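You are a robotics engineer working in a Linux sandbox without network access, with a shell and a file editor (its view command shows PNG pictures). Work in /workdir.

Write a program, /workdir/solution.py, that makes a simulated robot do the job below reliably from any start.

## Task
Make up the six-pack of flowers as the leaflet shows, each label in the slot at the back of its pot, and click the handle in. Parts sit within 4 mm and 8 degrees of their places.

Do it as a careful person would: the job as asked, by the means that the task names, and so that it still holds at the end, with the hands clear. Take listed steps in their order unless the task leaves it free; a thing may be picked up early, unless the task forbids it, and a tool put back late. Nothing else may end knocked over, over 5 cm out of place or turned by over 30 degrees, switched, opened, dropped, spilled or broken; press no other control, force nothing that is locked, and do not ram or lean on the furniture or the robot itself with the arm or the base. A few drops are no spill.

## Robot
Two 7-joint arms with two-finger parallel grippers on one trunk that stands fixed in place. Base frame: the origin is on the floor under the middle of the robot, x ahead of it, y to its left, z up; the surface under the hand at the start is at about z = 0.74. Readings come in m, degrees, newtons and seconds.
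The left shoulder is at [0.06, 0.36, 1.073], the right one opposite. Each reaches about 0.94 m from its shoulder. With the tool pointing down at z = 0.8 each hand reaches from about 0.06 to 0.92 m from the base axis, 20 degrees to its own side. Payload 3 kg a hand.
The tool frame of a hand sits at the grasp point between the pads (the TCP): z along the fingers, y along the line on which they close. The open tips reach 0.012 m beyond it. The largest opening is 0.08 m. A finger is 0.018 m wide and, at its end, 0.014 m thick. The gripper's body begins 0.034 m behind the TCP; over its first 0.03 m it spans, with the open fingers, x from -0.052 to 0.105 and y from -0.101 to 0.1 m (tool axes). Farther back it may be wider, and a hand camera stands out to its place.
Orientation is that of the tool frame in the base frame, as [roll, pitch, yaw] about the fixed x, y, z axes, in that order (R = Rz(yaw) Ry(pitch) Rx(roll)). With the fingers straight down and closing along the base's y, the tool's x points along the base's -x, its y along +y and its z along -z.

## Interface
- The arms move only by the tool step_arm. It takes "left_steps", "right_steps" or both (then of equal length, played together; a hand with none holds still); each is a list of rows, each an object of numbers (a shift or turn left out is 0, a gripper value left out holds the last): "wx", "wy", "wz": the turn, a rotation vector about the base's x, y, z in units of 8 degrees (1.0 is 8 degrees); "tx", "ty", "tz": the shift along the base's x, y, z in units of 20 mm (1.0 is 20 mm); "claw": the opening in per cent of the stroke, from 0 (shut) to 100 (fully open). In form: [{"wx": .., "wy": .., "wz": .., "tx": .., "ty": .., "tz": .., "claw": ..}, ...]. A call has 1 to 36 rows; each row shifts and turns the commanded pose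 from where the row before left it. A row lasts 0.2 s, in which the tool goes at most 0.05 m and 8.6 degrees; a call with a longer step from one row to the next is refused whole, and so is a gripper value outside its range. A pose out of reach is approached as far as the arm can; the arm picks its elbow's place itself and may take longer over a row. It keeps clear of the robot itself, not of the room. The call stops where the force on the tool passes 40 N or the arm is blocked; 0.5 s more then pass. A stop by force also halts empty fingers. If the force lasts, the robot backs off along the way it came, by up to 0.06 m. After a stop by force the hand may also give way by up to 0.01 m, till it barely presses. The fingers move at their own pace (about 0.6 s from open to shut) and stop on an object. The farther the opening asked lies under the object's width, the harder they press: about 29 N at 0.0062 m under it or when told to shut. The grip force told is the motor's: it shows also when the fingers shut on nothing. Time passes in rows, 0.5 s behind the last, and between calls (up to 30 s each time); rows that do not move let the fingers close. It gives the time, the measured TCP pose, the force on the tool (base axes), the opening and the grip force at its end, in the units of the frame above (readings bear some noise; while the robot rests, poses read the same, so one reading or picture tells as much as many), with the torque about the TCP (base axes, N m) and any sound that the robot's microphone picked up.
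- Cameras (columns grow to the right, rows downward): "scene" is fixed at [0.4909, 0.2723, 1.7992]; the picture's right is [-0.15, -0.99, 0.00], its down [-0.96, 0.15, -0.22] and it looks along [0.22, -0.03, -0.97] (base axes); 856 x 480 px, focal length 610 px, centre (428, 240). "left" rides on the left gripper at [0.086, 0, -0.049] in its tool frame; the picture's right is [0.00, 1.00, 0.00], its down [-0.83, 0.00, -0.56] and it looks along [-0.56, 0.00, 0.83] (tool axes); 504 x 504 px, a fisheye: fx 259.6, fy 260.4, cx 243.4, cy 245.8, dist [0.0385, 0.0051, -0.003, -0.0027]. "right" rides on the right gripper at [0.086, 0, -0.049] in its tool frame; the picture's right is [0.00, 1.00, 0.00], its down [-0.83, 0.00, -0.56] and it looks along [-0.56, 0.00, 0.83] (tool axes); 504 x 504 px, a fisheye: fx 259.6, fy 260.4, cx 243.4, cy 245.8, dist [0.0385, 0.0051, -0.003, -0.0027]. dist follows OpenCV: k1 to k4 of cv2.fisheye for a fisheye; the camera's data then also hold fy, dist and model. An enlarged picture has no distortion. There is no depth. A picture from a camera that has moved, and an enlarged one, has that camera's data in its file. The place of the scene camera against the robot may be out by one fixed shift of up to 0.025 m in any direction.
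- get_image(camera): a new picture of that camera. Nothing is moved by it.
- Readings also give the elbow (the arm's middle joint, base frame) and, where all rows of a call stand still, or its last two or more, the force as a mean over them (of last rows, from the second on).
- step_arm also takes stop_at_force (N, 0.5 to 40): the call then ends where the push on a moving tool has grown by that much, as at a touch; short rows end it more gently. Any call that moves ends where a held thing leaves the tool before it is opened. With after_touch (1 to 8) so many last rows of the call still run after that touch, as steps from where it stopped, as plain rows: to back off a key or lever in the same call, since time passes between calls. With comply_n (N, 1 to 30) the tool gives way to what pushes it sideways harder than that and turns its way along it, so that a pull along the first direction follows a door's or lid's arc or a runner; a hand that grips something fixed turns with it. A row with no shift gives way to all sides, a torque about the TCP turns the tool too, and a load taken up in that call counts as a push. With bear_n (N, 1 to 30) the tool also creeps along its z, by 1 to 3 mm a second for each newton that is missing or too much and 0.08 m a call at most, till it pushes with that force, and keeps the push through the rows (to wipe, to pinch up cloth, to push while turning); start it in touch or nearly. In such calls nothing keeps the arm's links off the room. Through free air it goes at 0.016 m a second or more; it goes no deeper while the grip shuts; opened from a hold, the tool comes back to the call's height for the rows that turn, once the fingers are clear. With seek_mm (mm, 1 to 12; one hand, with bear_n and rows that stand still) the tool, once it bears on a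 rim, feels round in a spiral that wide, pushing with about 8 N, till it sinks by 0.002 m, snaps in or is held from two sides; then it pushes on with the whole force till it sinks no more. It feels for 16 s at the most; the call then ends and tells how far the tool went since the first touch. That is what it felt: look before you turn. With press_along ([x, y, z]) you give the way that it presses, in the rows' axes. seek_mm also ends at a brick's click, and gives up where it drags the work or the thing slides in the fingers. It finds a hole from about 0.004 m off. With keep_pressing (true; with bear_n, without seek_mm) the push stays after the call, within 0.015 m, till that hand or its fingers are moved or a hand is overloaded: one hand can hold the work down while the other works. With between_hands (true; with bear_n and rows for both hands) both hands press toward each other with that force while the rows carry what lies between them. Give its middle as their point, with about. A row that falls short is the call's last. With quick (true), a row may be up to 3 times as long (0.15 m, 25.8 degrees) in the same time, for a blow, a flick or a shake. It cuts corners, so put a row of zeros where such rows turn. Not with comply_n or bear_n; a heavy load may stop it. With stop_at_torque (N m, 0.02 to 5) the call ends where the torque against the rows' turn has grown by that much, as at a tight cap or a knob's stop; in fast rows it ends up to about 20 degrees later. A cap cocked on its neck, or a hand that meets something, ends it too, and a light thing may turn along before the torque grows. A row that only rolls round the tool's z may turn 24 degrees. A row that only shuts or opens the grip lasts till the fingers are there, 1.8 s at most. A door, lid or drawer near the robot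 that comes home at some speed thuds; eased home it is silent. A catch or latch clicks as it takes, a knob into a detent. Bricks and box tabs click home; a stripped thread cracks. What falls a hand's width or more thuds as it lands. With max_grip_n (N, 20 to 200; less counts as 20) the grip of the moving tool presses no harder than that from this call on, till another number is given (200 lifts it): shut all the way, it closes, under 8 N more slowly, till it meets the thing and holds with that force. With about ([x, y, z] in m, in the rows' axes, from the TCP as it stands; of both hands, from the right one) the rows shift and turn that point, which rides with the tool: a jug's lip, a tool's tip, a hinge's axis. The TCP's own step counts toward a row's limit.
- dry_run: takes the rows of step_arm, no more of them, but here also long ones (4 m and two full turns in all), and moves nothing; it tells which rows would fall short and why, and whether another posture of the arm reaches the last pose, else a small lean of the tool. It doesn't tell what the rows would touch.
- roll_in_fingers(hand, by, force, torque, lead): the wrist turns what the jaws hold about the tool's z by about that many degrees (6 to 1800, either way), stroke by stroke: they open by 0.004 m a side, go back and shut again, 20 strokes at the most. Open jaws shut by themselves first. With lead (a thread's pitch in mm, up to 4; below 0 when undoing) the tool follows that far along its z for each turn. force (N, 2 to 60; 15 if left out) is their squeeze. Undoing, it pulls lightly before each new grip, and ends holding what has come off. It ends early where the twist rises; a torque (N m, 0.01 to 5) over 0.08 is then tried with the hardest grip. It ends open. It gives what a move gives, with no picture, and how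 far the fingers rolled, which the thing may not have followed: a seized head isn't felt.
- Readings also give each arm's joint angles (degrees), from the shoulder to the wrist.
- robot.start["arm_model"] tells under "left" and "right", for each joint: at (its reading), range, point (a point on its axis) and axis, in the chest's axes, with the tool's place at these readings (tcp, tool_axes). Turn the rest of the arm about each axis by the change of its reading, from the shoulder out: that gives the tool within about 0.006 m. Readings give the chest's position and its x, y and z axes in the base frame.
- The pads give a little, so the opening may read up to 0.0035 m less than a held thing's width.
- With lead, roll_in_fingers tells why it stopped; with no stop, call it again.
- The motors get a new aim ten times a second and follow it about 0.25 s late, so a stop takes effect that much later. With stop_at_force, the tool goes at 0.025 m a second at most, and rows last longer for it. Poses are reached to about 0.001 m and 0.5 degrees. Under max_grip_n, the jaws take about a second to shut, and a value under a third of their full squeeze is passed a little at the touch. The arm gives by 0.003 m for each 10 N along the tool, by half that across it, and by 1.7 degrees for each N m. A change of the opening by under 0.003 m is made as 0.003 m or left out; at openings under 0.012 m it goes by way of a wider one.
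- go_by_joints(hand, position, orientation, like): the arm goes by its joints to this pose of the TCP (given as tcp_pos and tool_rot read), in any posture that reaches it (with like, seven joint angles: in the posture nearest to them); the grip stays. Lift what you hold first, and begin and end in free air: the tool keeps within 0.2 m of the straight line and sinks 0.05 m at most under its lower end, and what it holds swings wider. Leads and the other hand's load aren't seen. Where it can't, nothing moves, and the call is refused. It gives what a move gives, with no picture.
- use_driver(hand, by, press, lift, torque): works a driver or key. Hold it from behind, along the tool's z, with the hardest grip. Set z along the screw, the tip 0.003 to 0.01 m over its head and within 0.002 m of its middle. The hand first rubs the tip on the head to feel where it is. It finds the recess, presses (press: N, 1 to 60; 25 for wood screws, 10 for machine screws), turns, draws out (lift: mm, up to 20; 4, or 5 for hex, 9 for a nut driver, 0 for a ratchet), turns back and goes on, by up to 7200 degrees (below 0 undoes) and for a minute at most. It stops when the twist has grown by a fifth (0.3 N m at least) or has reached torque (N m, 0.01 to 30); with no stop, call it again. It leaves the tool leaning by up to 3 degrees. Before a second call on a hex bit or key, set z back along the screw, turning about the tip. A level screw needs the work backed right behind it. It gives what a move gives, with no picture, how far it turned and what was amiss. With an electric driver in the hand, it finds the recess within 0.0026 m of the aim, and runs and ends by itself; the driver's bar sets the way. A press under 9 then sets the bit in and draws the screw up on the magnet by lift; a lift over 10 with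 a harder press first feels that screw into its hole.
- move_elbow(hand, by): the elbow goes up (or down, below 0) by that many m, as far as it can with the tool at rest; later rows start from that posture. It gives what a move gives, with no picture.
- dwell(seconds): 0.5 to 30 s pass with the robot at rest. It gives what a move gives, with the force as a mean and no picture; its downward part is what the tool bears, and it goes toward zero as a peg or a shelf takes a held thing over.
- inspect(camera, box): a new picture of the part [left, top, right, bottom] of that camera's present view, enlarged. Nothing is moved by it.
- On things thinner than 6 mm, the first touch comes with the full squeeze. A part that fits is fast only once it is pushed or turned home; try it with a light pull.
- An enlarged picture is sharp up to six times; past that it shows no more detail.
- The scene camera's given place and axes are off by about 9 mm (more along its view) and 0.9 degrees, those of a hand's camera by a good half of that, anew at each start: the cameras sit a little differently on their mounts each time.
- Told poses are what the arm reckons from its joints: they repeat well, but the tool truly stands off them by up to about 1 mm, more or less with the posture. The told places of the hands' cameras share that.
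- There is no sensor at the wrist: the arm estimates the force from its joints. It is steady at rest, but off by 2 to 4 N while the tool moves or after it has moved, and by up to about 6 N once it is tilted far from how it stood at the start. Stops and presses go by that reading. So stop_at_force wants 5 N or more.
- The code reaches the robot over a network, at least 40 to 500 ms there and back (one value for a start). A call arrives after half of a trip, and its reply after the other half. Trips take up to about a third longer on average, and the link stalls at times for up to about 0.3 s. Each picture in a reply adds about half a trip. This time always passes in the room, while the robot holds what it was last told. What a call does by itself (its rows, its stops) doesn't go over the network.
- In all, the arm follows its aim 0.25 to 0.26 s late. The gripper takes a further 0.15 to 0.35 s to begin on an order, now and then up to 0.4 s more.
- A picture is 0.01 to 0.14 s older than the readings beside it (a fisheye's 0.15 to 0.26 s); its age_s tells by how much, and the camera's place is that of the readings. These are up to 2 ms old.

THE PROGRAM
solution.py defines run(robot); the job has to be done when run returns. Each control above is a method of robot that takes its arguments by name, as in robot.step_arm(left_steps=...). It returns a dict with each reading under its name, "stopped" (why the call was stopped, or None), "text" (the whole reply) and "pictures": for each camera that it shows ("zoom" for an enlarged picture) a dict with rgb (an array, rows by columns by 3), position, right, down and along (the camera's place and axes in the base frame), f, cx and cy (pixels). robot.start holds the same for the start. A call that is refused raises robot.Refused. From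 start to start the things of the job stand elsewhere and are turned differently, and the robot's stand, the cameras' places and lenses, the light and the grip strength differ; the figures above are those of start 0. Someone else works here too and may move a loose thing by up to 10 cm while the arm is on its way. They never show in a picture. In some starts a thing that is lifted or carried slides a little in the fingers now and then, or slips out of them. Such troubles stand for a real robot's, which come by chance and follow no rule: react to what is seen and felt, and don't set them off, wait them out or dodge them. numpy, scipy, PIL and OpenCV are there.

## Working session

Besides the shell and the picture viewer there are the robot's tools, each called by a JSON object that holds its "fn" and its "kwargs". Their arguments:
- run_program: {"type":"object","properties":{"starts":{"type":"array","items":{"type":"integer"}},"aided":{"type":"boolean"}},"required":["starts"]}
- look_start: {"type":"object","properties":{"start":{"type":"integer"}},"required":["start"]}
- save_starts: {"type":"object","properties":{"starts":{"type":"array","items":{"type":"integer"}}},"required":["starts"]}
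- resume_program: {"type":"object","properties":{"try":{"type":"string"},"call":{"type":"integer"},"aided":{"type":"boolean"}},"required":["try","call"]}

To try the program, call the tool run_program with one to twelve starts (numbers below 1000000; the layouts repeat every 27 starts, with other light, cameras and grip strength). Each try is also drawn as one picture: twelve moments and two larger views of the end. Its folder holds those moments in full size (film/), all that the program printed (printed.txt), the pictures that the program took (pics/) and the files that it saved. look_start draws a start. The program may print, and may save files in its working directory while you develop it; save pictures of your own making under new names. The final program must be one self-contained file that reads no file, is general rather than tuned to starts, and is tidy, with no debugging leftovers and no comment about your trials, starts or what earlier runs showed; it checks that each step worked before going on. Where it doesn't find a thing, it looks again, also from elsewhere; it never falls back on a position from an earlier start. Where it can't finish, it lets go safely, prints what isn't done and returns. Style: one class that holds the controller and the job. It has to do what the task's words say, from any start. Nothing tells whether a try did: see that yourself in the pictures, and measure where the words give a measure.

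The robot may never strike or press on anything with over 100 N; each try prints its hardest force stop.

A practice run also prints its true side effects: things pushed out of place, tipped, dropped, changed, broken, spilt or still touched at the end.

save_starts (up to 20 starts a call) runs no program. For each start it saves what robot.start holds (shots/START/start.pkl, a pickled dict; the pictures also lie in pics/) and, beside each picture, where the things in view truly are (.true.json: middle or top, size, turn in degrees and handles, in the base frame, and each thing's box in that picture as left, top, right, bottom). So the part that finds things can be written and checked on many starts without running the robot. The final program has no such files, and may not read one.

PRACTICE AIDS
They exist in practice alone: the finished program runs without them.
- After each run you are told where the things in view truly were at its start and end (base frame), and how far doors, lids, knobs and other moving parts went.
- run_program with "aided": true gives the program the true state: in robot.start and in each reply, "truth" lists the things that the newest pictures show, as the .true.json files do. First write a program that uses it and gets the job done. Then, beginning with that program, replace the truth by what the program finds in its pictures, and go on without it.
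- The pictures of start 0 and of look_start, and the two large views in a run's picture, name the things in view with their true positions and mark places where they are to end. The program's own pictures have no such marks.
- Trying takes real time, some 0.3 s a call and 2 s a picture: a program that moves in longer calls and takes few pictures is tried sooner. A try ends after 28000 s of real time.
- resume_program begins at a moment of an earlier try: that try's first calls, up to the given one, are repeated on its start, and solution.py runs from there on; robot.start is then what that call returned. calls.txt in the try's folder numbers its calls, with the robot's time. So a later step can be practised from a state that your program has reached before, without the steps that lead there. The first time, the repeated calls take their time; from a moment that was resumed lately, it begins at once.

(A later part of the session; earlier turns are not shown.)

View /workdir/v/a.png

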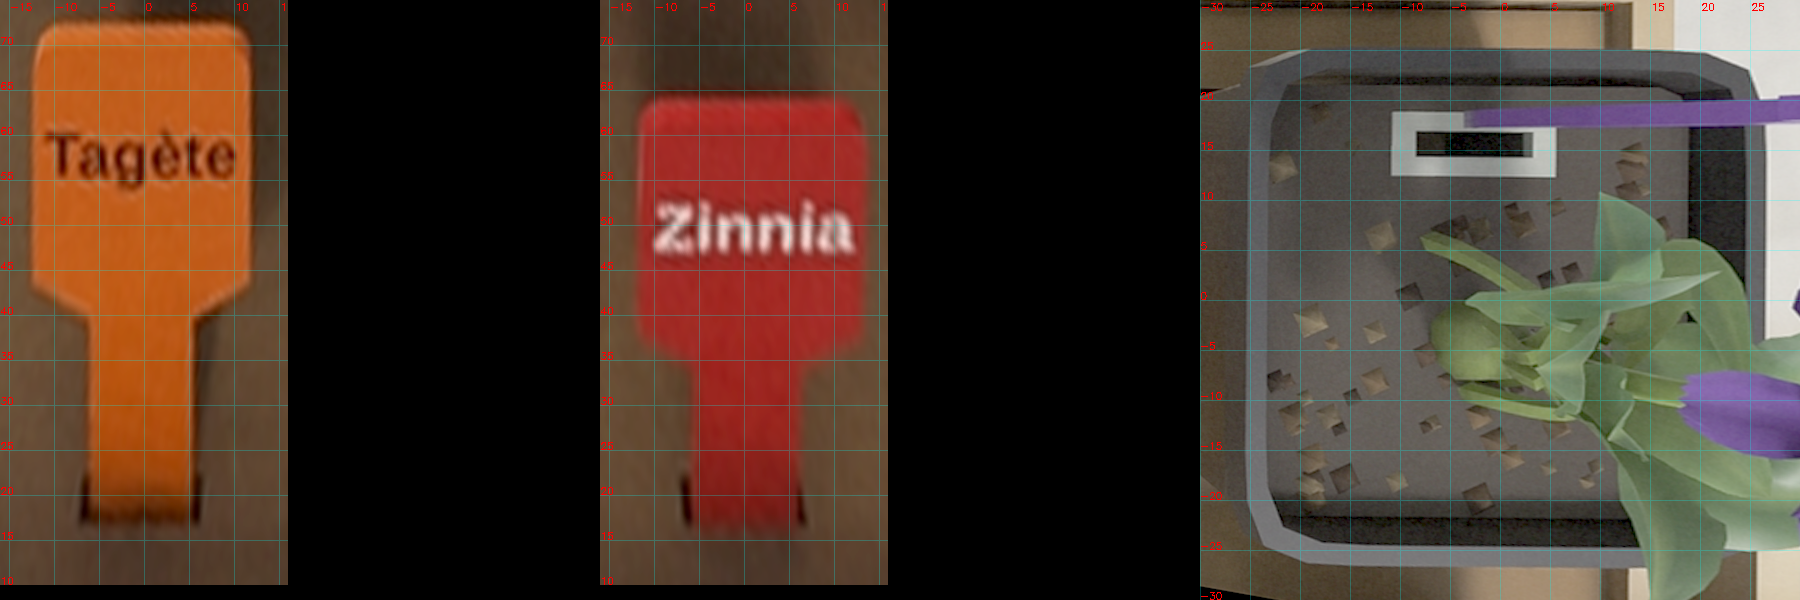

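```bash
cd /workdir && ls && wc -l src/* && cat src/a_geom.py src/b_see.py
```

```text
base.py
core.py
dev.py
ex.py
m1.py
meas.py
mk.sh
mkres.py
mont.py
pics
runs
shots
solution.py
src
start0
t1.py
t2.py
t3.py
t4.py
t5.py
t6.py
t7.py
t8.py
t9.py
tools.py
truths.py
v
   65 src/a_geom.py
  154 src/b_see.py
  185 src/c_parts.py
   68 src/d_arm.py
   90 src/e_plan.py
  123 src/f_look.py
  100 src/g_job.py
  785 total
"""Makes up the six-pack of flowers: deck, pots, labels and handle, in the leaflet's order."""
import cv2
import numpy as np
from numpy.linalg import inv, norm
from scipy.optimize import least_squares
from scipy.spatial.transform import Rotation

MM = 0.001
TABLE = 0.74
SIDE = {"left": 1, "right": -1}
UP = np.array([0.0, 0.0, 1.0])
DOWN = np.diag([-1.0, 1.0, -1.0])


def turn(axes, degrees):
    return Rotation.from_euler(axes, degrees, degrees=True).as_matrix()


def frame(position=(0, 0, 0), rotation=np.eye(3)):
    pose = np.eye(4)
    pose[:3, :3], pose[:3, 3] = rotation, position
    return pose


def flat(x, y, z, yaw=0.0):
    return frame((x, y, z), turn("z", yaw))


def nudge(six):
    return frame(six[:3], Rotation.from_rotvec(six[3:]).as_matrix())


def shifted(pose, by):
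    return frame(by) @ pose


def carry(pose, points):
    return np.asarray(points, float) @ pose[:3, :3].T + pose[:3, 3]


def heading(pose):
    return np.degrees(np.arctan2(pose[1, 0], pose[0, 0]))


def wrap(angle, period=360.0):
    return (angle + period / 2) % period - period / 2


def rotvec(rotation):
    return Rotation.from_matrix(rotation).as_rotvec(degrees=True)


def gap(a, b):
    return norm(a[:3, 3] - b[:3, 3])


def hand_axes(spin=0.0, lean=0.0, toward=0.0):
    """Fingers down, spun about the vertical, then leant so that they point out toward a heading."""
    return turn("z", toward) @ turn("y", -lean) @ turn("z", spin - toward) @ DOWN


def ring(centre, radius, count=12):
    angles = np.linspace(0, 2 * np.pi, count, endpoint=False)
    return np.asarray(centre) + radius * np.c_[np.cos(angles), np.sin(angles), 0 * angles]


# An edge is a row: its place, the way along it, the way across it into the outline,
# and how the colour changes on that way (zeros: either way).
ANY, DARKER, LIGHTER = np.zeros(3), -np.ones(3) / 3, np.ones(3) / 3
GREENER = np.array([-0.7, 0.7, 0.0])


def oblong(half_x, half_y, x=0.0, y=0.0):
    return [(x - half_x, y - half_y), (x + half_x, y - half_y), (x + half_x, y + half_y), (x - half_x, y + half_y)]


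def outline(corners, z, tint, step=6.0, trim=0.1, closed=True):
    """Edges along a level outline, given anticlockwise in millimetres."""
    corners, rows = np.array(corners, float), []
    for a, b in list(zip(corners, np.roll(corners, -1, 0)))[:None if closed else -1]:
        dx, dy = (b - a) / norm(b - a)
        for share in np.linspace(trim, 1 - trim, max(2, round(norm(b - a) / step))):
            rows.append([*(a + share * (b - a)) * MM, z * MM, dx, dy, 0, -dy, dx, 0, *tint])
    return np.array(rows)


def placed(pose, edges):
    return np.c_[carry(pose, edges[:, :3]), edges[:, 3:6] @ pose[:3, :3].T, edges[:, 6:9] @ pose[:3, :3].T, edges[:, 9:]]


def project(view, points):
    local = carry(inv(view["pose"]), points)
    return local[..., :2] / np.maximum(local[..., 2:], 1e-3) * view["f"] + view["centre"]


def sample(image, pixels):
    pixels = np.clip(pixels, -9, 9999).astype(np.float32)
    return cv2.remap(image, pixels[..., 0], pixels[..., 1], cv2.INTER_LINEAR, borderMode=cv2.BORDER_REPLICATE)


def inside(view, pixels):
    return ((pixels > 2) & (pixels < np.array(view["image"].shape[1::-1]) - 3)).all(-1)


def contrast(change, tint):
    """How far a change of colour is of the expected kind."""
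    return np.where(tint.any(-1), (change * tint).sum(-1), norm(change, axis=-1) / 3 ** 0.5)


def trace(view, edges, reach):
    """For each edge the nearest clear step in the picture: its pixel, the way across it and its weight."""
    at = project(view, edges[:, :3])
    along = project(view, edges[:, :3] + 1e-4 * edges[:, 3:6]) - at
    along /= norm(along, axis=1, keepdims=True) + 1e-12
    across = np.c_[-along[:, 1], along[:, 0]]
    across *= np.sign(((project(view, edges[:, :3] + 1e-4 * edges[:, 6:9]) - at) * across).sum(1, keepdims=True))
    steps = np.arange(-reach - 1, reach + 1.01, 0.5)
    line = at[:, None] + steps[None, :, None] * across[:, None]
    profile = sum(sample(view["image"], line + k * along[:, None]) for k in (-1.5, 0, 1.5)) / 3
    strength = contrast(profile[:, 2:] - profile[:, :-2], edges[:, None, 9:])
    before, middle, after, steps = strength[:, :-2], strength[:, 1:-1], strength[:, 2:], steps[2:-2]
    peaks = middle * (middle >= after) * (middle > before)
    pick = np.arange(len(edges)), np.argmax(peaks * np.exp(-0.5 * (steps / reach) ** 2), axis=1)
    bend = np.minimum(before[pick] - 2 * middle[pick] + after[pick], -1e-6)
    offset = steps[pick[1]] + 0.5 * np.clip(0.5 * (before[pick] - after[pick]) / bend, -1, 1)
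    return at + offset[:, None] * across, across, np.clip((peaks[pick] - 1.5) / 4, 0, 1) * inside(view, at)


def fit(views, shape, pose, slack, reaches=(8, 5, 3, 2)):
    """Draws a shape onto its edges in the pictures; returns its pose and the share of its edges that were met.

    The shape gives the edges that a view shows of it at a pose; slack is the freedom along and about its axes.
    """
    slack, change = np.asarray(slack, float), np.zeros(6)
    for reach in reaches:
        traced = []
        for view in views:
            edges = shape(view, pose @ nudge(change * slack))
            if len(edges):
                traced.append((view, edges[:, :3], *trace(view, placed(pose @ nudge(change * slack), edges), reach)))
        if not traced:
            return pose, 0.0
        weight = np.concatenate([item[4] for item in traced])

        def misses(change):
            moved = pose @ nudge(change * slack)
            return np.concatenate([((project(view, carry(moved, points)) - found) * across).sum(1)
                                   for view, points, found, across, _ in traced])

        miss = misses(change)
        slope = np.column_stack([(misses(change + 1e-3 * unit) - miss) / 1e-3 for unit in np.eye(6)])
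        step = np.zeros(6)
        for width in (reach, reach / 2, reach / 4, reach / 4):
            trust = weight / (1 + ((miss + slope @ step) / width) ** 2) ** 2
            step = -np.linalg.solve(slope.T * trust @ slope + np.eye(6), slope.T * trust @ miss + change)
        change = change + step
    return pose @ nudge(change * slack), float(np.mean((abs(misses(change)) < 1.0) * np.minimum(2 * weight, 1)))


def plan_view(view, centre, radius, cell):
    """The picture laid on the level plane through a centre: the grid's points and their colours."""
    steps = np.arange(-radius, radius, cell)
    grid = centre + np.stack([*np.meshgrid(steps, steps, indexing="ij"), np.zeros((len(steps),) * 2)], axis=-1)
    pixels = project(view, grid)
    blur = max(0.4 * norm(pixels[len(steps) // 2, len(steps) // 2] - pixels[len(steps) // 2, len(steps) // 2 + 1]), 0.1)
    return grid, sample(cv2.GaussianBlur(view["image"], (0, 0), blur), pixels), inside(view, pixels)


def scan(view, edges, centre, radius, yaws, cell=0.002, keep=3):
    """The likeliest poses of a level outline whose origin lies within a radius of a centre, at its height."""
    height = edges[0, 2]
    margin = int(norm(edges[:, :2], axis=1).max() / cell) + 2
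    grid, colours, shown = plan_view(view, centre + height * UP, radius + margin * cell, cell)
    slope_x, slope_y = np.gradient(np.log(colours + 10), axis=(0, 1))
    size = len(grid) - 2 * margin
    kinds, kind_of = np.unique(edges[:, 6:].round(2) + 0.0, axis=0, return_inverse=True)
    scores = np.zeros((len(yaws), size, size), np.float32)
    for score, yaw in zip(scores, yaws):
        offsets = np.round(edges[:, :3] @ turn("z", yaw).T / cell).astype(int) + margin
        for index, kind in enumerate(kinds):
            x, y, _ = turn("z", yaw) @ kind[:3]
            response = contrast(x * slope_x + y * slope_y, kind[3:]) - 1.5 * contrast(y * slope_x - x * slope_y, ANY)
            response = cv2.dilate((np.clip(response / 0.06, 0, 1) * shown).astype(np.float32), np.ones((3, 3)))
            for i, j, _ in offsets[kind_of.ravel() == index]:
                score += response[i:i + size, j:j + size]
    scores = np.array([cv2.GaussianBlur(score, (0, 0), 1.0) for score in scores])
    poses, near = [], round(0.012 / cell)
    for _ in range(keep):
        k, i, j = np.unravel_index(scores.argmax(), scores.shape)
        poses.append(flat(*grid[i + margin, j + margin] - height * UP, yaws[k]))
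        scores[:, max(i - near, 0):i + near, max(j - near, 0):j + near] = 0
    return poses


def silhouette(view, pose, corners, tint, step=0.004):
    """Edges along the outline that a convex body shows in a view."""
    hull = corners[cv2.convexHull(project(view, carry(pose, corners)).astype(np.float32), returnPoints=False)[:, 0]]
    rows = []
    for a, b in zip(hull, np.roll(hull, -1, 0)):
        count = int(norm(b - a) / step)
        for share in (np.arange(count) + 0.5) / max(count, 1):
            point = a + share * (b - a)
            rows.append([*point, *(b - a) / norm(b - a), *(corners.mean(0) - point) * 20, *tint])
    return np.reshape(rows, (-1, 12))


def table_white(image):
    """The table's colour in a picture that shows mostly table."""
    colours = image[::4, ::4].reshape(-1, 3)
    low, high = np.percentile(colours.sum(1), (45, 90))
    colours = colours[(colours.sum(1) >= low) & (colours.sum(1) <= high)]
    warmth = colours[:, 0] / colours[:, 2]
    return np.median(colours[abs(warmth / np.median(warmth) - 1) < 0.1], axis=0)


def tints(view, points):
    """The colours at some points, with the table taken for white."""
    return sample(view["image"], project(view, points)[None])[0] / view["white"]
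```

```bash
cd /workdir && cat src/c_parts.py src/d_arm.py
```

```text
def both_ends(edges):
    return np.vstack([edges, placed(flat(0, 0, 0, 180), edges)])


def rounded_square(half, z):
    side = np.array([[half, -0.77 * half, z], [half, 0.77 * half, z], [0.93 * half, 0.93 * half, z]]) * MM
    return np.vstack([side @ turn("z", angle).T for angle in (0, 90, 180, 270)])


def boxes(*spans):
    """Boxes as low and high corners, from their spans along x, y and z in millimetres."""
    return np.sort(np.array(spans, float), axis=2).transpose(0, 2, 1) * MM


# The parts' own axes: origin under the middle, x to the back, y to the left.
LUGS = both_ends(np.vstack([outline(oblong(9.4, 4.4, 0, 117), 36, DARKER, 3, 0.2),
                            outline([(16, 111), (16, 127), (-16, 127), (-16, 111)], 36, ANY, 6, 0.2, False)]))
CARRIER = np.vstack([outline(oblong(70, 106), 36, DARKER), outline(oblong(75, 111), 36, ANY, 9), LUGS])
ROWS = (("purple", "yellow", "red"), ("pink", "orange", "white"))
HOLES = {colour: (x, y) for row, x in zip(ROWS, (36, -36)) for colour, y in zip(row, (-72, 0, 72))}
DECK_HOLES = np.vstack([outline(oblong(23.2, 23.2, *hole), 4, ANY, 8, 0.2) for hole in HOLES.values()])
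DECK = np.vstack([outline(oblong(69, 105), 4, ANY, 12), DECK_HOLES])
POT = np.vstack([rounded_square(26, 56), rounded_square(26, 51), rounded_square(19, 0)])
POT_RIM = outline(oblong(26, 26), 56, DARKER, 6, 0.18)
SLOT = np.array([16.3, 0, 51]) * MM
SLOT_FRAME = outline(oblong(3.4, 8.5, SLOT[0] / MM), SLOT[2] / MM, LIGHTER, 2, 0.2)
BLOOM = np.array([-4, 0, 99]) * MM
BLOCK = np.array([(x, y, z) for x, y in oblong(40, 85) for z in (0, 24)]) * MM
BLOCK_TOP = outline(oblong(40, 85), 24, DARKER, 8)
BLOCK_SLOTS = [(x, y) for x in (-24, 24) for y in (55, 0, -55)]
HANDLE_TOP = outline(oblong(9, 121), 149, GREENER, 6)
HANDLE_PARTS = [np.array([(x, y, z) for x in (-9, 9) for y in ys for z in zs]) * MM
                for ys, zs in (((-121, 121), (138, 149)), ((113, 121), (0, 138)), ((-121, -113), (0, 138)))]
HUES = {"red": 2, "orange": 20, "yellow": 46, "purple": 264, "pink": 334}
DECK_SEAT = 0.029

# How free a pose is in a fit: of a thing that stands on the table, one that is propped up, and one in the hand.
LEVEL = (0.005, 0.005, 1e-4, 1e-4, 1e-4, 0.15)
PROPPED = (0.005, 0.005, 0.002, 0.01, 0.01, 0.1)
FREE = (0.005, 0.005, 0.005, 0.1, 0.1, 0.1)
SCANS = {"carrier": (CARRIER, 0, LEVEL), "deck": (DECK, 0.016, PROPPED),
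         "block": (BLOCK_TOP, 0, LEVEL), "handle": (HANDLE_TOP, 0.005, PROPPED)}
LEAST_SHARE = {"carrier": 0.55, "deck": 0.55, "block": 0.5, "handle": 0.5, "pot": 0.3}

# Rough bodies, for keeping clear of things and for telling what hides what.
BODIES = {
    "pot": boxes([(-26, 26), (-26, 26), (0, 56)], [(-22, 14), (-18, 18), (56, 103)]),
    "carrier": boxes([(-75, 75), (-111, 111), (0, 36)], [(-16, 16), (-127, 127), (0, 36)]),
    "deck": boxes(*[[x, (-105, 105), (0, 4)] for x in ((-69, -59), (-13, 13), (59, 69))],
                  *[[(-69, 69), y, (0, 4)] for y in ((-105, -95), (-49, -23), (23, 49), (95, 105))]),
    "block": boxes([(-40, 40), (-85, 85), (0, 24)], [(-25, -20), (-67, 67), (24, 75)], [(23, 28), (-67, 67), (24, 75)]),
    "handle": boxes([(-9, 9), (-121, 121), (138, 149)], [(-9, 9), (113, 121), (0, 138)], [(-9, 9), (-121, -113), (0, 138)]),
    "stand": boxes([(-25, 25), (-140, 140), (-5, 18)]),
}


def hand_body(opening):
    half = opening / MM / 2
    fingers = [[(-9.5, 9.5), (side * half, side * (half + thick)), z]
               for side in (1, -1) for thick, z in ((14.5, (-6.5, 12)), (20, (-15, -6.5)), (26, (-34, -15)))]
    palm = [[(-thick, thick), (-102, 102), z] for thick, z in ((19.5, (-45, -34)), (24, (-70, -45)), (30, (-100, -70)))]
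    return boxes(*palm, [(-52, 0), (-16, 16), (-85, -49)], [(20, 105), (-22, 22), (-85, -47)],
                 [(-45, 45), (-45, 45), (-220, -95)], *fingers)


CAMERA_BOX = 4


def skin(body):
    """Points over the tops and halfway down the sides of a body's boxes."""
    points = []
    for low, high in body:
        xs, ys = (np.linspace(a, b, int((b - a) / 0.013) + 2) for a, b in zip(low[:2], high[:2]))
        points += [(x, y, z) for x in xs for y in ys for z in (high[2], (low[2] + high[2]) / 2)
                   if z == high[2] or x in xs[[0, -1]] or y in ys[[0, -1]]]
    return np.array(points)


SKINS = {kind: skin(body) for kind, body in BODIES.items()}
SKINS["pot"] = np.vstack([skin(BODIES["pot"][:1])] + [ring((BLOOM[0], 0, z * MM), radius * MM)
                                                       for radius, z in ((14, 72), (14, 86), (8, 93), (8, 102))])


def kind_of(name):
    return "pot" if name in HOLES else name.split()[-1]


def clearances(pose, body, points):
    """How far each point is from a body, up to 2 cm."""
    local, room = carry(inv(pose), points), np.full(len(points), 0.02)
    near = np.flatnonzero(((local > body.min((0, 1)) - 0.02) & (local < body.max((0, 1)) + 0.02)).all(1))
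    beyond = np.maximum(np.maximum(body[:, :1] - local[near], local[near] - body[:, 1:]), 0)
    room[near] = np.minimum(np.sqrt((beyond ** 2).sum(-1).min(0)), 0.02)
    return room


def tightness(room):
    """The cost of passing a thing with so little room, counted in moves."""
    return np.where(room > 0.0003, 5 * np.exp(-room / 0.0025), np.inf)


def lean_and_spin(hand, pose):
    """A tool's orientation as a lean (rotation vector) after a spin, counted about the middle of the wrist's range."""
    axis = np.cross(-UP, pose[:3, 2])
    lean = axis / max(norm(axis), 1e-9) * np.arccos(np.clip(-pose[2, 2], -1, 1))
    spin = heading(Rotation.from_rotvec(-lean).as_matrix() @ pose[:3, :3] @ DOWN)
    return lean, wrap(spin + 70 * SIDE[hand]) - 70 * SIDE[hand]


def stretch(hand, pose):
    """The share of its length that the arm needs for a pose of its tool; over 1 where it can't take the pose."""
    axis = pose[:3, 2]
    arm = pose[:3, 3] - 0.2074 * axis - (0.06, 0.36 * SIDE[hand], 1.073)
    share = np.hypot(arm @ axis, norm(arm - arm @ axis * axis) - 0.088) / 0.7185
    if not 0.35 < share < 1:
        return 2.0
    twist = lean_and_spin(hand, pose)[1] - np.degrees(np.arctan2(arm[1], arm[0])) + 57 * SIDE[hand]
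    return share if abs(twist) < 156 else 2.0


def pot_grips():
    """Tool poses in a pot's axes, with their costs; the first quarter come from the front.

    The hand leans away from the plant, so that the palm passes it, and has its camera on top.
    """
    grips = []
    for side in (0, 90, -90, 180):
        for lean, cost in ((20, 0.4), (25, 0.1), (30, 0), (35, 0.02), (40, 0.06), (45, 0.12), (50, 0.25), (55, 0.5)):
            palm_edge = 19.5 * np.cos(np.radians(lean)) - 34 * np.sin(np.radians(lean))
            least = max(palm_edge + 11 + 4 * np.cos(np.radians(side)), 7)
            for ahead, height in ((least, 55), (least, 59), (min(least + 6, 23), 55), (min(least + 6, 23), 59)):
                pose = flat(0, 0, 0, side) @ frame((-ahead * MM, 0, height * MM), hand_axes(180, lean))
                grips.append((pose, cost + 0.15 * (height > 55) + 0.2 * (side != 0) + 0.04 * (ahead - least)))
    return map(np.array, zip(*grips))


POT_GRIPS, POT_GRIP_COSTS = pot_grips()
POT_SEAT = 0.005


def above(grasp, height):
    """Where a leaning hand comes from: above the grasp and a little behind it."""
    return shifted(grasp, height * (UP - 0.3 * grasp[:3, 2] * (1, 1, 0)))


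def hidden(view, points, bodies):
    """Which points lie behind any of some bodies (each a pose and its boxes), as a view has them."""
    behind = np.zeros(len(points), bool)
    for pose, body in bodies:
        eye = carry(inv(pose), view["pose"][:3, 3])
        grown = body + np.array([-1.5, 1.5])[:, None] * MM
        crossings = (grown[:, :, None] - eye) / (carry(inv(pose), points) - eye + 1e-12)
        enter, leave = crossings.min(1).max(-1), crossings.max(1).min(-1)
        behind |= ((enter < leave) & (enter > 0) & (enter < 0.97)).any(0)
    return behind


def colour_of(tint):
    """The flower colour that a tint is, or None."""
    hue, saturation, value = cv2.cvtColor(np.float32([[tint]]), cv2.COLOR_RGB2HSV)[0, 0]
    if saturation < 0.22:
        return "white" if value > 0.4 else None
    colour = min(HUES, key=lambda name: abs(wrap(hue - HUES[name])))
    return colour if abs(wrap(hue - HUES[colour])) < 22 and value > 0.25 else None


def pot_edges(view, pose):
    edges = silhouette(view, pose, POT, DARKER, 0.003)
    return np.vstack([edges, SLOT_FRAME]) if view["f"] / gap(view["pose"], pose) > 2500 else edges


def block_edges(view, pose):
    edges = silhouette(view, pose, BLOCK, DARKER, 0.006)
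    return edges[~hidden(view, carry(pose, edges[:, :3]), [(pose, BODIES["block"][1:])])]


def handle_edges(view, pose):
    edges = np.vstack([silhouette(view, pose, part, GREENER, 0.006) for part in HANDLE_PARTS])
    x, y, z = edges[:, :3].T
    return edges[(z > 0.147) | (z > 0.03) & ((abs(y) < 0.105) | (z < 0.13))]


SILHOUETTES = {"pot": pot_edges, "block": block_edges, "handle": handle_edges}


class SixPack:
    """The controller of both arms and the job."""

    def __init__(self, robot):
        self.robot = robot
        self.now = dict(robot.start)
        self.lens = {hand: robot.start["pictures"][hand] for hand in SIDE}
        self.aim = {hand: self.tool(hand) for hand in SIDE}
        self.mount = {hand: inv(self.tool(hand)) @ self.camera_pose(self.lens[hand]) for hand in SIDE}
        self.fix = {hand: np.eye(4) for hand in SIDE}
        self.white = {}
        self.at = {}
        self.held = {}
        self.done = []
        self.ground = []

    # Moving

    def tool(self, hand):
        return frame(self.now[hand + "_tcp_pos"], turn("xyz", self.now[hand + "_tool_rot"]))

    def width(self, hand):
        return self.now[hand + "_grip_width"]

    def play(self, hand, rows, **options):
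        self.now.update(self.robot.step_arm(**{hand + "_steps": rows}, **options))
        return not self.now["stopped"]

    def move(self, hand, *goals, pace=0.035, opening=None, **options):
        """Goes through poses on straight lines; tells whether the last was reached."""
        path = [self.aim[hand]]
        for goal in goals:
            start = path[-1]
            a, b = (np.r_[pose[:3, 3], *lean_and_spin(hand, pose)] for pose in (start, goal))
            angle = np.degrees(norm(b[3:6] - a[3:6])) + abs(b[6] - a[6])
            for at in np.linspace(a, b, 1 + int(np.ceil(max(gap(start, goal) / pace, angle / 7.5, 1))))[1:]:
                path.append(frame(at[:3], Rotation.from_rotvec(at[3:6]).as_matrix() @ turn("z", at[6]) @ DOWN))
        steps = [np.r_[(b[:3, 3] - a[:3, 3]) / 0.02, rotvec(b[:3, :3] @ a[:3, :3].T) / 8] for a, b in zip(path, path[1:])]
        rows = [dict(zip(("tx", "ty", "tz", "wx", "wy", "wz"), step.tolist())) for step in steps]
        if opening is not None:
            rows[0]["claw"] = opening / 0.0008
        arrived = all(self.play(hand, rows[k:k + 36], **options) for k in range(0, len(rows), 36))
        arrived = arrived and gap(self.tool(hand), goals[-1]) < 0.003
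        self.aim[hand] = goals[-1] if arrived else self.tool(hand)
        return arrived

    def travel(self, hand, goal, height=0.93, **options):
        """Rises to a height that clears the things, crosses over and comes down to a pose."""
        start = self.aim[hand]
        rise, drop = (max(height - pose[2, 3], 0) for pose in (start, goal))
        way = [self.reachable(hand, shifted(pose, lift * UP)) for pose, lift in ((start, rise), (goal, drop)) if lift]
        return self.move(hand, *way, goal, **options) or (not self.now["stopped"] and self.move(hand, goal))

    @staticmethod
    def reachable(hand, pose):
        """A pose in free air, drawn toward the shoulder as far as the arm needs."""
        back = (np.array([0.06, 0.36 * SIDE[hand], 0]) - pose[:3, 3]) * (1, 1, 0)
        drawn = (shifted(pose, share * back) for share in np.arange(0, 0.4, 0.005))
        return next((near for near in drawn if stretch(hand, near) < 0.995), pose)

    def claw(self, hand, opening, **options):
        self.play(hand, [{"claw": opening / 0.0008}], **options)
        return self.width(hand)

    def park(self, hand):
        self.travel(hand, frame((0.5, 0.6 if hand == "left" else -0.36, 1.02), self.aim[hand][:3, :3]), 0.97)
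```

```bash
cd /workdir && cat src/e_plan.py src/f_look.py src/g_job.py
```

```text
    # Planning the pots' moves

    def obstacles(self, *but):
        return np.vstack([carry(pose, SKINS[kind_of(name)]) for name, pose in self.at.items()
                          if name not in but and name not in self.done and kind_of(name) in SKINS])

    def seat(self, colour):
        return self.at["carrier"] @ flat(HOLES[colour][0] * MM, HOLES[colour][1] * MM, POT_SEAT)

    def grip_costs(self, place, fixed, pots):
        """What each grip on a pot at a place costs: by hand among the fixed things, and by each pot that may stand near."""
        base, crowding = np.full((2, len(POT_GRIPS)), np.inf), np.zeros((len(pots), len(POT_GRIPS)))
        distances = np.array([gap(place, pot) for pot in pots])
        near, hand_boxes = np.flatnonzero(distances < 0.22), hand_body(0.056)
        points = np.reshape([carry(pots[k], SKINS["pot"]) for k in near], (-1, 3))
        for g, grasp in enumerate(place @ POT_GRIPS):
            shares = np.array([stretch(hand, grasp) for hand in SIDE])
            if shares.min() < 0.997:
                cost = POT_GRIP_COSTS[g] + tightness(clearances(grasp, hand_boxes, fixed).min())
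                base[:, g] = np.where(shares < 0.997, cost + 40 * np.maximum(shares - 0.985, 0), np.inf)
                if np.isfinite(cost) and len(near):
                    crowding[near, g] = tightness(clearances(grasp, hand_boxes, points).reshape(len(near), -1).min(1))
        crowding[distances < 0.055] = np.inf
        return base, crowding

    def free_spots(self):
        points = self.obstacles(*HOLES)[:, :2]
        return [flat(x, y, TABLE, 0.5 * np.degrees(np.arctan2(min(y - 0.36, 0), x)))
                for x, y in self.ground if norm(points - (x, y), axis=1).min() > 0.045]

    def plan_pots(self):
        """The cheapest found order of moves (pot, hand, place or None for its hole) that fills the rows in turn.

        Pots that stand in the way are set aside, and the right hand passes on those that the left can't reach.
        """
        loose = [colour for colour in HOLES if colour not in self.done]
        places = [self.seat(colour) for colour in HOLES] + [self.at[colour] for colour in loose] + self.free_spots()
        fixed, first_spot = self.obstacles(*HOLES), len(HOLES) + len(loose)
        base, crowding = map(np.array, zip(*[self.grip_costs(place, fixed, places) for place in places]))
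        spans = np.array([[gap(a, b) for a in places] for b in places])
        crowding[first_spot:][spans[first_spot:] < 0.08] = np.inf
        crowding[:len(HOLES), :len(HOLES)] = 0
        base[:len(HOLES), 1], base[:len(HOLES), :, len(POT_GRIPS) // 4:] = np.inf, np.inf
        known = {}

        def move_costs(k, state):
            """The costs of taking pot k to each place by each hand, and on from each place to its hole."""
            if (k, state) not in known:
                costs = base + crowding[:, state[:k] + state[k + 1:]].sum(1)[:, None]
                there = 1 + spans[state[k], :, None] + (costs + costs[state[k]]).min(2)
                there[[p for p in range(first_spot) if p != k]] = np.inf
                known[k, state] = there, 1 + spans[k] + (costs + costs[k]).min((1, 2))
            return known[k, state]

        chance, best = np.random.default_rng(0), (40.0, None)
        for attempt in range(4000):
            if attempt >= 800 and best[1]:
                break
            state = tuple(len(HOLES) + loose.index(colour) if colour in loose else k for k, colour in enumerate(HOLES))
            total, moves, whim = 0.0, [], chance.choice([0.3, 1.0, 3.0])
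            while (left := [k for k in range(len(HOLES)) if state[k] != k]) and total + len(left) < best[0]:
                options = []
                for k in left:
                    there, onward = move_costs(k, state)
                    there = there.min(1)
                    if k // 3 == left[0] // 3:
                        through = (there + onward)[first_spot:]
                        options += [(there[k], k, k), (through.min(), k, first_spot + through.argmin())]
                    close = np.exp(-spans[[state[other] for other in left if other != k]] / 0.1).sum(0)
                    aside = (there + close + 2 * chance.random(len(there)))[first_spot:]
                    options.append((aside.min() + (4 if state[k] >= first_spot else 1), k, first_spot + aside.argmin()))
                _, k, place = min(options, key=lambda option: option[0] + chance.exponential(whim))
                costs = move_costs(k, state)[0][place]
                moves.append((list(HOLES)[k], list(SIDE)[costs.argmin()], None if place == k else places[place]))
                total, state = total + costs.min(), state[:k] + (place,) + state[k + 1:]
            if not left and total < best[0]:
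                best = total, moves
        self.cost=best[0]; self.np=len(places)
        return best[1]

    def choose_grip(self, colour, hand, place):
        """The cheapest grip that takes a pot from where it is to a place (None for its hole), or None."""
        fixed, costs = self.obstacles(*HOLES), 0
        for end in (self.at[colour], self.seat(colour) if place is None else place):
            pots = [self.at[name] for name in HOLES if name != colour and (place is not None or name not in self.done)]
            base, crowding = self.grip_costs(end, fixed, pots)
            costs = costs + base[list(SIDE).index(hand)] + crowding.sum(0)
        if place is None:
            costs = costs[:len(POT_GRIPS) // 4]
        return POT_GRIPS[costs.argmin()] if np.isfinite(costs.min()) else None

    # Looking

    @staticmethod
    def camera_pose(picture):
        axes = np.column_stack([picture["right"], picture["down"], picture["along"]])
        return frame(picture["position"], Rotation.from_matrix(axes).as_matrix())

    def look(self, hand, points):
        """An enlarged picture of some points by a hand's camera, with all that is known about it."""
        lens = self.lens[hand]
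        local = carry(inv(self.tool(hand) @ self.mount[hand] @ self.fix[hand]), points)
        rays = local[:, :2] / np.maximum(local[:, 2:], 0.6 * norm(local, axis=1, keepdims=True))
        matrix = np.array([[lens["f"], 0, lens["cx"]], [0, lens["fy"], lens["cy"]], [0, 0, 1]])
        pixels = cv2.fisheye.distortPoints(rays[None], matrix, np.array(lens["dist"], float))[0]
        size = np.array(lens["rgb"].shape[1::-1])
        box = np.r_[np.clip(pixels.min(0) - 3, 0, size - 20), np.clip(pixels.max(0) + 3, 20, size)]
        picture = self.robot.inspect(camera=hand, box=box.tolist())["pictures"]["zoom"]
        image = cv2.GaussianBlur(picture["rgb"].astype(np.float32), (0, 0), 0.8)
        bodies = {name: (pose, BODIES[kind_of(name)]) for name, pose in self.at.items() if kind_of(name) in BODIES}
        bodies.update({name: (self.tool(side) @ pose, BODIES[kind_of(name)]) for side, (name, pose) in self.held.items()})
        bodies.update({side: (self.tool(side), hand_body(self.width(side))) for side in SIDE})
        bodies[hand] = self.tool(hand), np.delete(bodies[hand][1], CAMERA_BOX, 0)
        if hand not in self.white:
            self.white[hand] = table_white(image)
        told = self.camera_pose(picture)
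        return {"hand": hand, "told": told, "pose": told @ self.fix[hand], "f": picture["f"], "image": image,
                "centre": np.array([picture["cx"], picture["cy"]]) - 0.5, "white": self.white[hand], "bodies": bodies}

    def view_from(self, hand, target, radius, distance, spin=180, lean=30):
        """Points a hand's camera at a target from a distance and takes a picture."""
        axes = hand_axes(spin, lean)
        camera = frame(rotation=axes) @ self.mount[hand]
        self.travel(hand, self.reachable(hand, frame(target - distance * camera[:3, 2] - camera[:3, 3], axes)), 0.97)
        return self.look(hand, ring(target, radius))

    def edges_of(self, name):
        """For fit: the edges of a part that a view shows."""
        kind = kind_of(name)
        fixed = {"carrier": CARRIER, "deck": DECK}.get(kind)
        own = [name]
        if kind == "carrier" and "deck" in self.done:
            fixed, own = np.vstack([CARRIER, placed(flat(0, 0, DECK_SEAT), DECK_HOLES)]), [name, "deck"]

        def shape(view, pose):
            edges = fixed if fixed is not None else SILHOUETTES[kind](view, pose)
            points = carry(pose, edges[:, :3])
            others = [body for other, body in view["bodies"].items() if other not in own]
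            edges = edges[inside(view, project(view, points)) & ~hidden(view, points, others)]
            return edges if len(edges) >= 10 else edges[:0]
        return shape

    def match(self, view, name, guesses, slack):
        """The best fit of a part to a view from some first guesses, or None."""
        shape = self.edges_of(name)
        pose, share = max((fit([view], shape, guess, slack) for guess in guesses), key=lambda found: found[1])
        return fit([view], shape, pose, slack, (3, 2))[0] if share > LEAST_SHARE[kind_of(name)] else None

    def find_carrier(self, view, centre, radius):
        """The carrier in a picture of a camera whose own place isn't yet known well."""
        guesses = [guess for lift in (-0.01, 0, 0.01)
                   for guess in scan(view, CARRIER, centre + lift * UP, radius, np.arange(-60, 61, 3), keep=2)]
        return self.match(view, "carrier", guesses, (0.01, 0.01, 0.01, 0.04, 0.04, 0.05))

    def calibrate(self, hand, stances):
        """Works out how a hand's camera sits on its mount, from pictures of the carrier in several stances."""
        sightings = []
        for spin, lean in stances:
            centre = self.at["carrier"][:3, 3]
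            view = self.view_from(hand, centre + 0.036 * UP, 0.16, 0.3, spin, lean)
            seen = self.find_carrier(view, np.r_[centre[:2], TABLE], 0.04)
            if seen is not None:
                sightings.append((view["told"], inv(seen) @ view["pose"]))
        if len(sightings) < 2:
            return False
        known = self.at["carrier"]

        def misses(values):
            rows = [values[:6] / 0.007, values[6:] / ((1, 1, 1) if hand == "left" else (0.0005, 0.0005, 0.002))]
            for told, camera in sightings:
                error = inv(told @ nudge(values[:6])) @ carrier(values) @ camera
                rows += [error[:3, 3] / 0.0006, rotvec(error[:3, :3]) / 0.12]
            return np.concatenate(rows)

        def carrier(values):
            return flat(*known[:2, 3] + values[6:8], TABLE, heading(known) + np.degrees(values[8]))

        result = least_squares(misses, np.zeros(9), x_scale=0.01)
        if abs(result.fun[9:]).max() > 6:
            return False
        self.fix[hand] = nudge(result.x[:6])
        if hand == "left":
            self.at["carrier"] = carrier(result.x)
        return True

    def survey(self, hand, y, x=0.72):
        return self.view_from(hand, np.array([x, y, TABLE]), 0.3, 0.46)

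    def note_parts(self, view, names, centre, radius):
        """Finds parts within a radius of a centre and notes where they are; returns those found."""
        found = {}
        for name in set(names) & set(SCANS):
            edges, lift, slack = SCANS[name]
            guesses = scan(view, edges, np.r_[centre[:2], TABLE + lift], radius, np.arange(-60, 61, 3))
            found[name] = self.match(view, name, guesses, slack)
        if set(names) & set(HOLES):
            for guess in scan(view, POT_RIM, np.r_[centre[:2], TABLE], radius, np.arange(-45, 45, 6), keep=14):
                pose = self.match(view, "any pot", [guess], LEVEL)
                colour = None if pose is None else self.flower_on(view, pose)
                if colour in names:
                    found.setdefault(colour, pose @ flat(0, 0, 0, wrap(heading(pose), 90) - heading(pose)))
        found = {name: pose for name, pose in found.items() if pose is not None}
        self.at.update(found)
        return found

    @staticmethod
    def flower_on(view, pot):
        """The colour of the flower, if a black pot with one stands at a pose."""
        if np.median(tints(view, carry(pot, POT_RIM[:, :3] * (0.93, 0.93, 1))).max(1)) > 0.5:
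            return None
        petals = [colour_of(tint) for tint in tints(view, carry(pot, np.vstack([ring(BLOOM, 0.005), ring(BLOOM, 0.008)])))]
        colour = max(HOLES, key=petals.count)
        return colour if petals.count(colour) > len(petals) / 2 else None

    # The job

    def get_bearings(self):
        self.park("right")
        view = self.survey("left", 0.3)
        carrier = self.find_carrier(view, np.array([0.75, 0.25, TABLE]), 0.2)
        self.at["carrier"] = flat(*carrier[:2, 3], TABLE, heading(carrier))
        self.calibrate("left", ((180, 30), (-90, 0), (0, 0)))
        left = self.survey("left", 0.45)
        self.note_parts(left, ["deck", "handle"], np.array([0.75, 0.5]), 0.2)
        self.at["empty deck"], self.at["handle stand"] = self.at["deck"], self.at["handle"]
        self.park("left")
        right = self.survey("right", -0.06)
        self.calibrate("right", ((180, 30), (90, 0), (30, 0)))
        right = self.survey("right", -0.06)
        self.note_parts(right, ["block", *HOLES], np.array([0.76, -0.04]), 0.26)
        self.park("right")
        back = np.mean(sorted(self.at[colour][0, 3] for colour in HOLES)[3:])
        self.ground = [(x, y) for x in np.arange(back, 0.575, -0.03) for y in np.arange(-0.28, 0.47, 0.04)]

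    def lay_deck(self):
        del self.at["empty deck"]
        grip = frame((0, 0, 0.006), hand_axes(-90))
        self.travel("left", shifted(self.at["deck"] @ grip, 0.1 * UP), opening=0.045)
        view = self.look("left", carry(self.at["deck"], DECK[:, :3] * 1.1))
        deck = self.match(view, "deck", [self.at["deck"]], PROPPED)
        grasp = flat(*deck[:3, 3], heading(deck)) @ grip
        self.move("left", shifted(grasp, 0.03 * UP))
        self.move("left", grasp, stop_at_force=8)
        self.claw("left", 0, max_grip_n=200)
        self.at["empty deck"] = self.at.pop("deck")
        self.held["left"] = "deck", inv(self.tool("left")) @ deck
        seat = self.at["carrier"] @ flat(0, 0, DECK_SEAT)
        self.travel("left", shifted(seat @ grip, 0.09 * UP), 0.89)
        for height in (0.03, 0.014):
            tool = self.tool("left")
            view = self.look("left", carry(tool @ self.held["left"][1], np.c_[oblong(0.066, 0.055, 0, 0.055), np.zeros(4)]))
            deck = self.match(view, "deck", [tool @ self.held["left"][1]], FREE)
            self.held["left"] = "deck", inv(tool) @ deck
            view["bodies"]["deck"] = deck, BODIES["deck"]
            self.match(view, "carrier", [self.at["carrier"]], LEVEL)
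            goal = seat @ inv(self.held["left"][1])
            self.move("left", shifted(goal, height * UP))
        self.move("left", shifted(goal, -0.01 * UP), stop_at_force=7)
        self.claw("left", 0.04)
        del self.held["left"]
        self.move("left", shifted(self.aim["left"], 0.12 * UP))
        view = self.look("left", carry(seat, DECK[:, :3] * 1.25))
        self.match(view, "deck", [seat], FREE)
        self.match(view, "carrier", [self.at["carrier"]], LEVEL)
        self.done.append("deck")

    def move_pot(self, colour, hand, place):
        grip = self.choose_grip(colour, hand, place)
        self.travel(hand, self.reachable(hand, above(self.at[colour] @ grip, 0.07)), opening=0.07)
        view = self.look(hand, ring(self.at[colour][:3, 3] + 0.056 * UP, 0.05))
        pot = self.at[colour] = self.match(view, colour, scan(view, POT_RIM, self.at[colour][:3, 3], 0.012, heading(self.at[colour]) + np.arange(-9, 10, 3), 0.001, 1), LEVEL)
        grip = self.choose_grip(colour, hand, place)
        grasp, points = pot @ grip, self.obstacles(colour)
        opening = max((0.068, 0.062, 0.057), key=lambda width: min(clearances(grasp, hand_body(width), points).min(), 0.003))
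        self.move(hand, above(grasp, 0.05), opening=opening)
        self.move(hand, grasp, stop_at_force=6)
        self.claw(hand, 0, max_grip_n=20)
        self.held[hand] = colour, inv(self.tool(hand)) @ self.at.pop(colour)
        goal = self.seat(colour) if place is None else place
        self.travel(hand, self.reachable(hand, shifted(goal @ grip, 0.06 * UP)), 0.92)
        tool = self.tool(hand)
        view = self.look(hand, ring(carry(tool @ self.held[hand][1], (0, 0, 0.056)), 0.04))
        pot = self.match(view, colour, [tool @ self.held[hand][1]], FREE)
        self.held[hand] = colour, inv(tool) @ pot
        if place is None:
            view = self.look(hand, carry(self.at["carrier"], CARRIER[:, :3] * 1.1))
            self.at["carrier"] = self.match(view, "carrier", [self.at["carrier"]], LEVEL)
            goal = self.seat(colour)
        down = goal @ inv(self.held[hand][1])
        self.move(hand, shifted(down, 0.035 * UP))
        self.move(hand, shifted(down, -0.006 * UP), stop_at_force=6)
        self.claw(hand, 0.058)
        self.at[colour] = self.tool(hand) @ self.held.pop(hand)[1]
        self.move(hand, self.reachable(hand, above(self.aim[hand], 0.07)), pace=0.02)
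        view = self.look(hand, ring(goal[:3, 3] + 0.056 * UP, 0.05))
        self.at[colour] = self.match(view, colour, [goal], PROPPED if place is None else LEVEL)
        if place is None:
            self.done.append(colour)

    def work(self):
        self.get_bearings()
        self.lay_deck()
        last = "left"
        for colour, hand, place in self.plan_pots():
            if hand != last:
                self.park(last)
            last = hand
            self.move_pot(colour, hand, place)
        self.park(last)


def run(robot):
    SixPack(robot).work()
```

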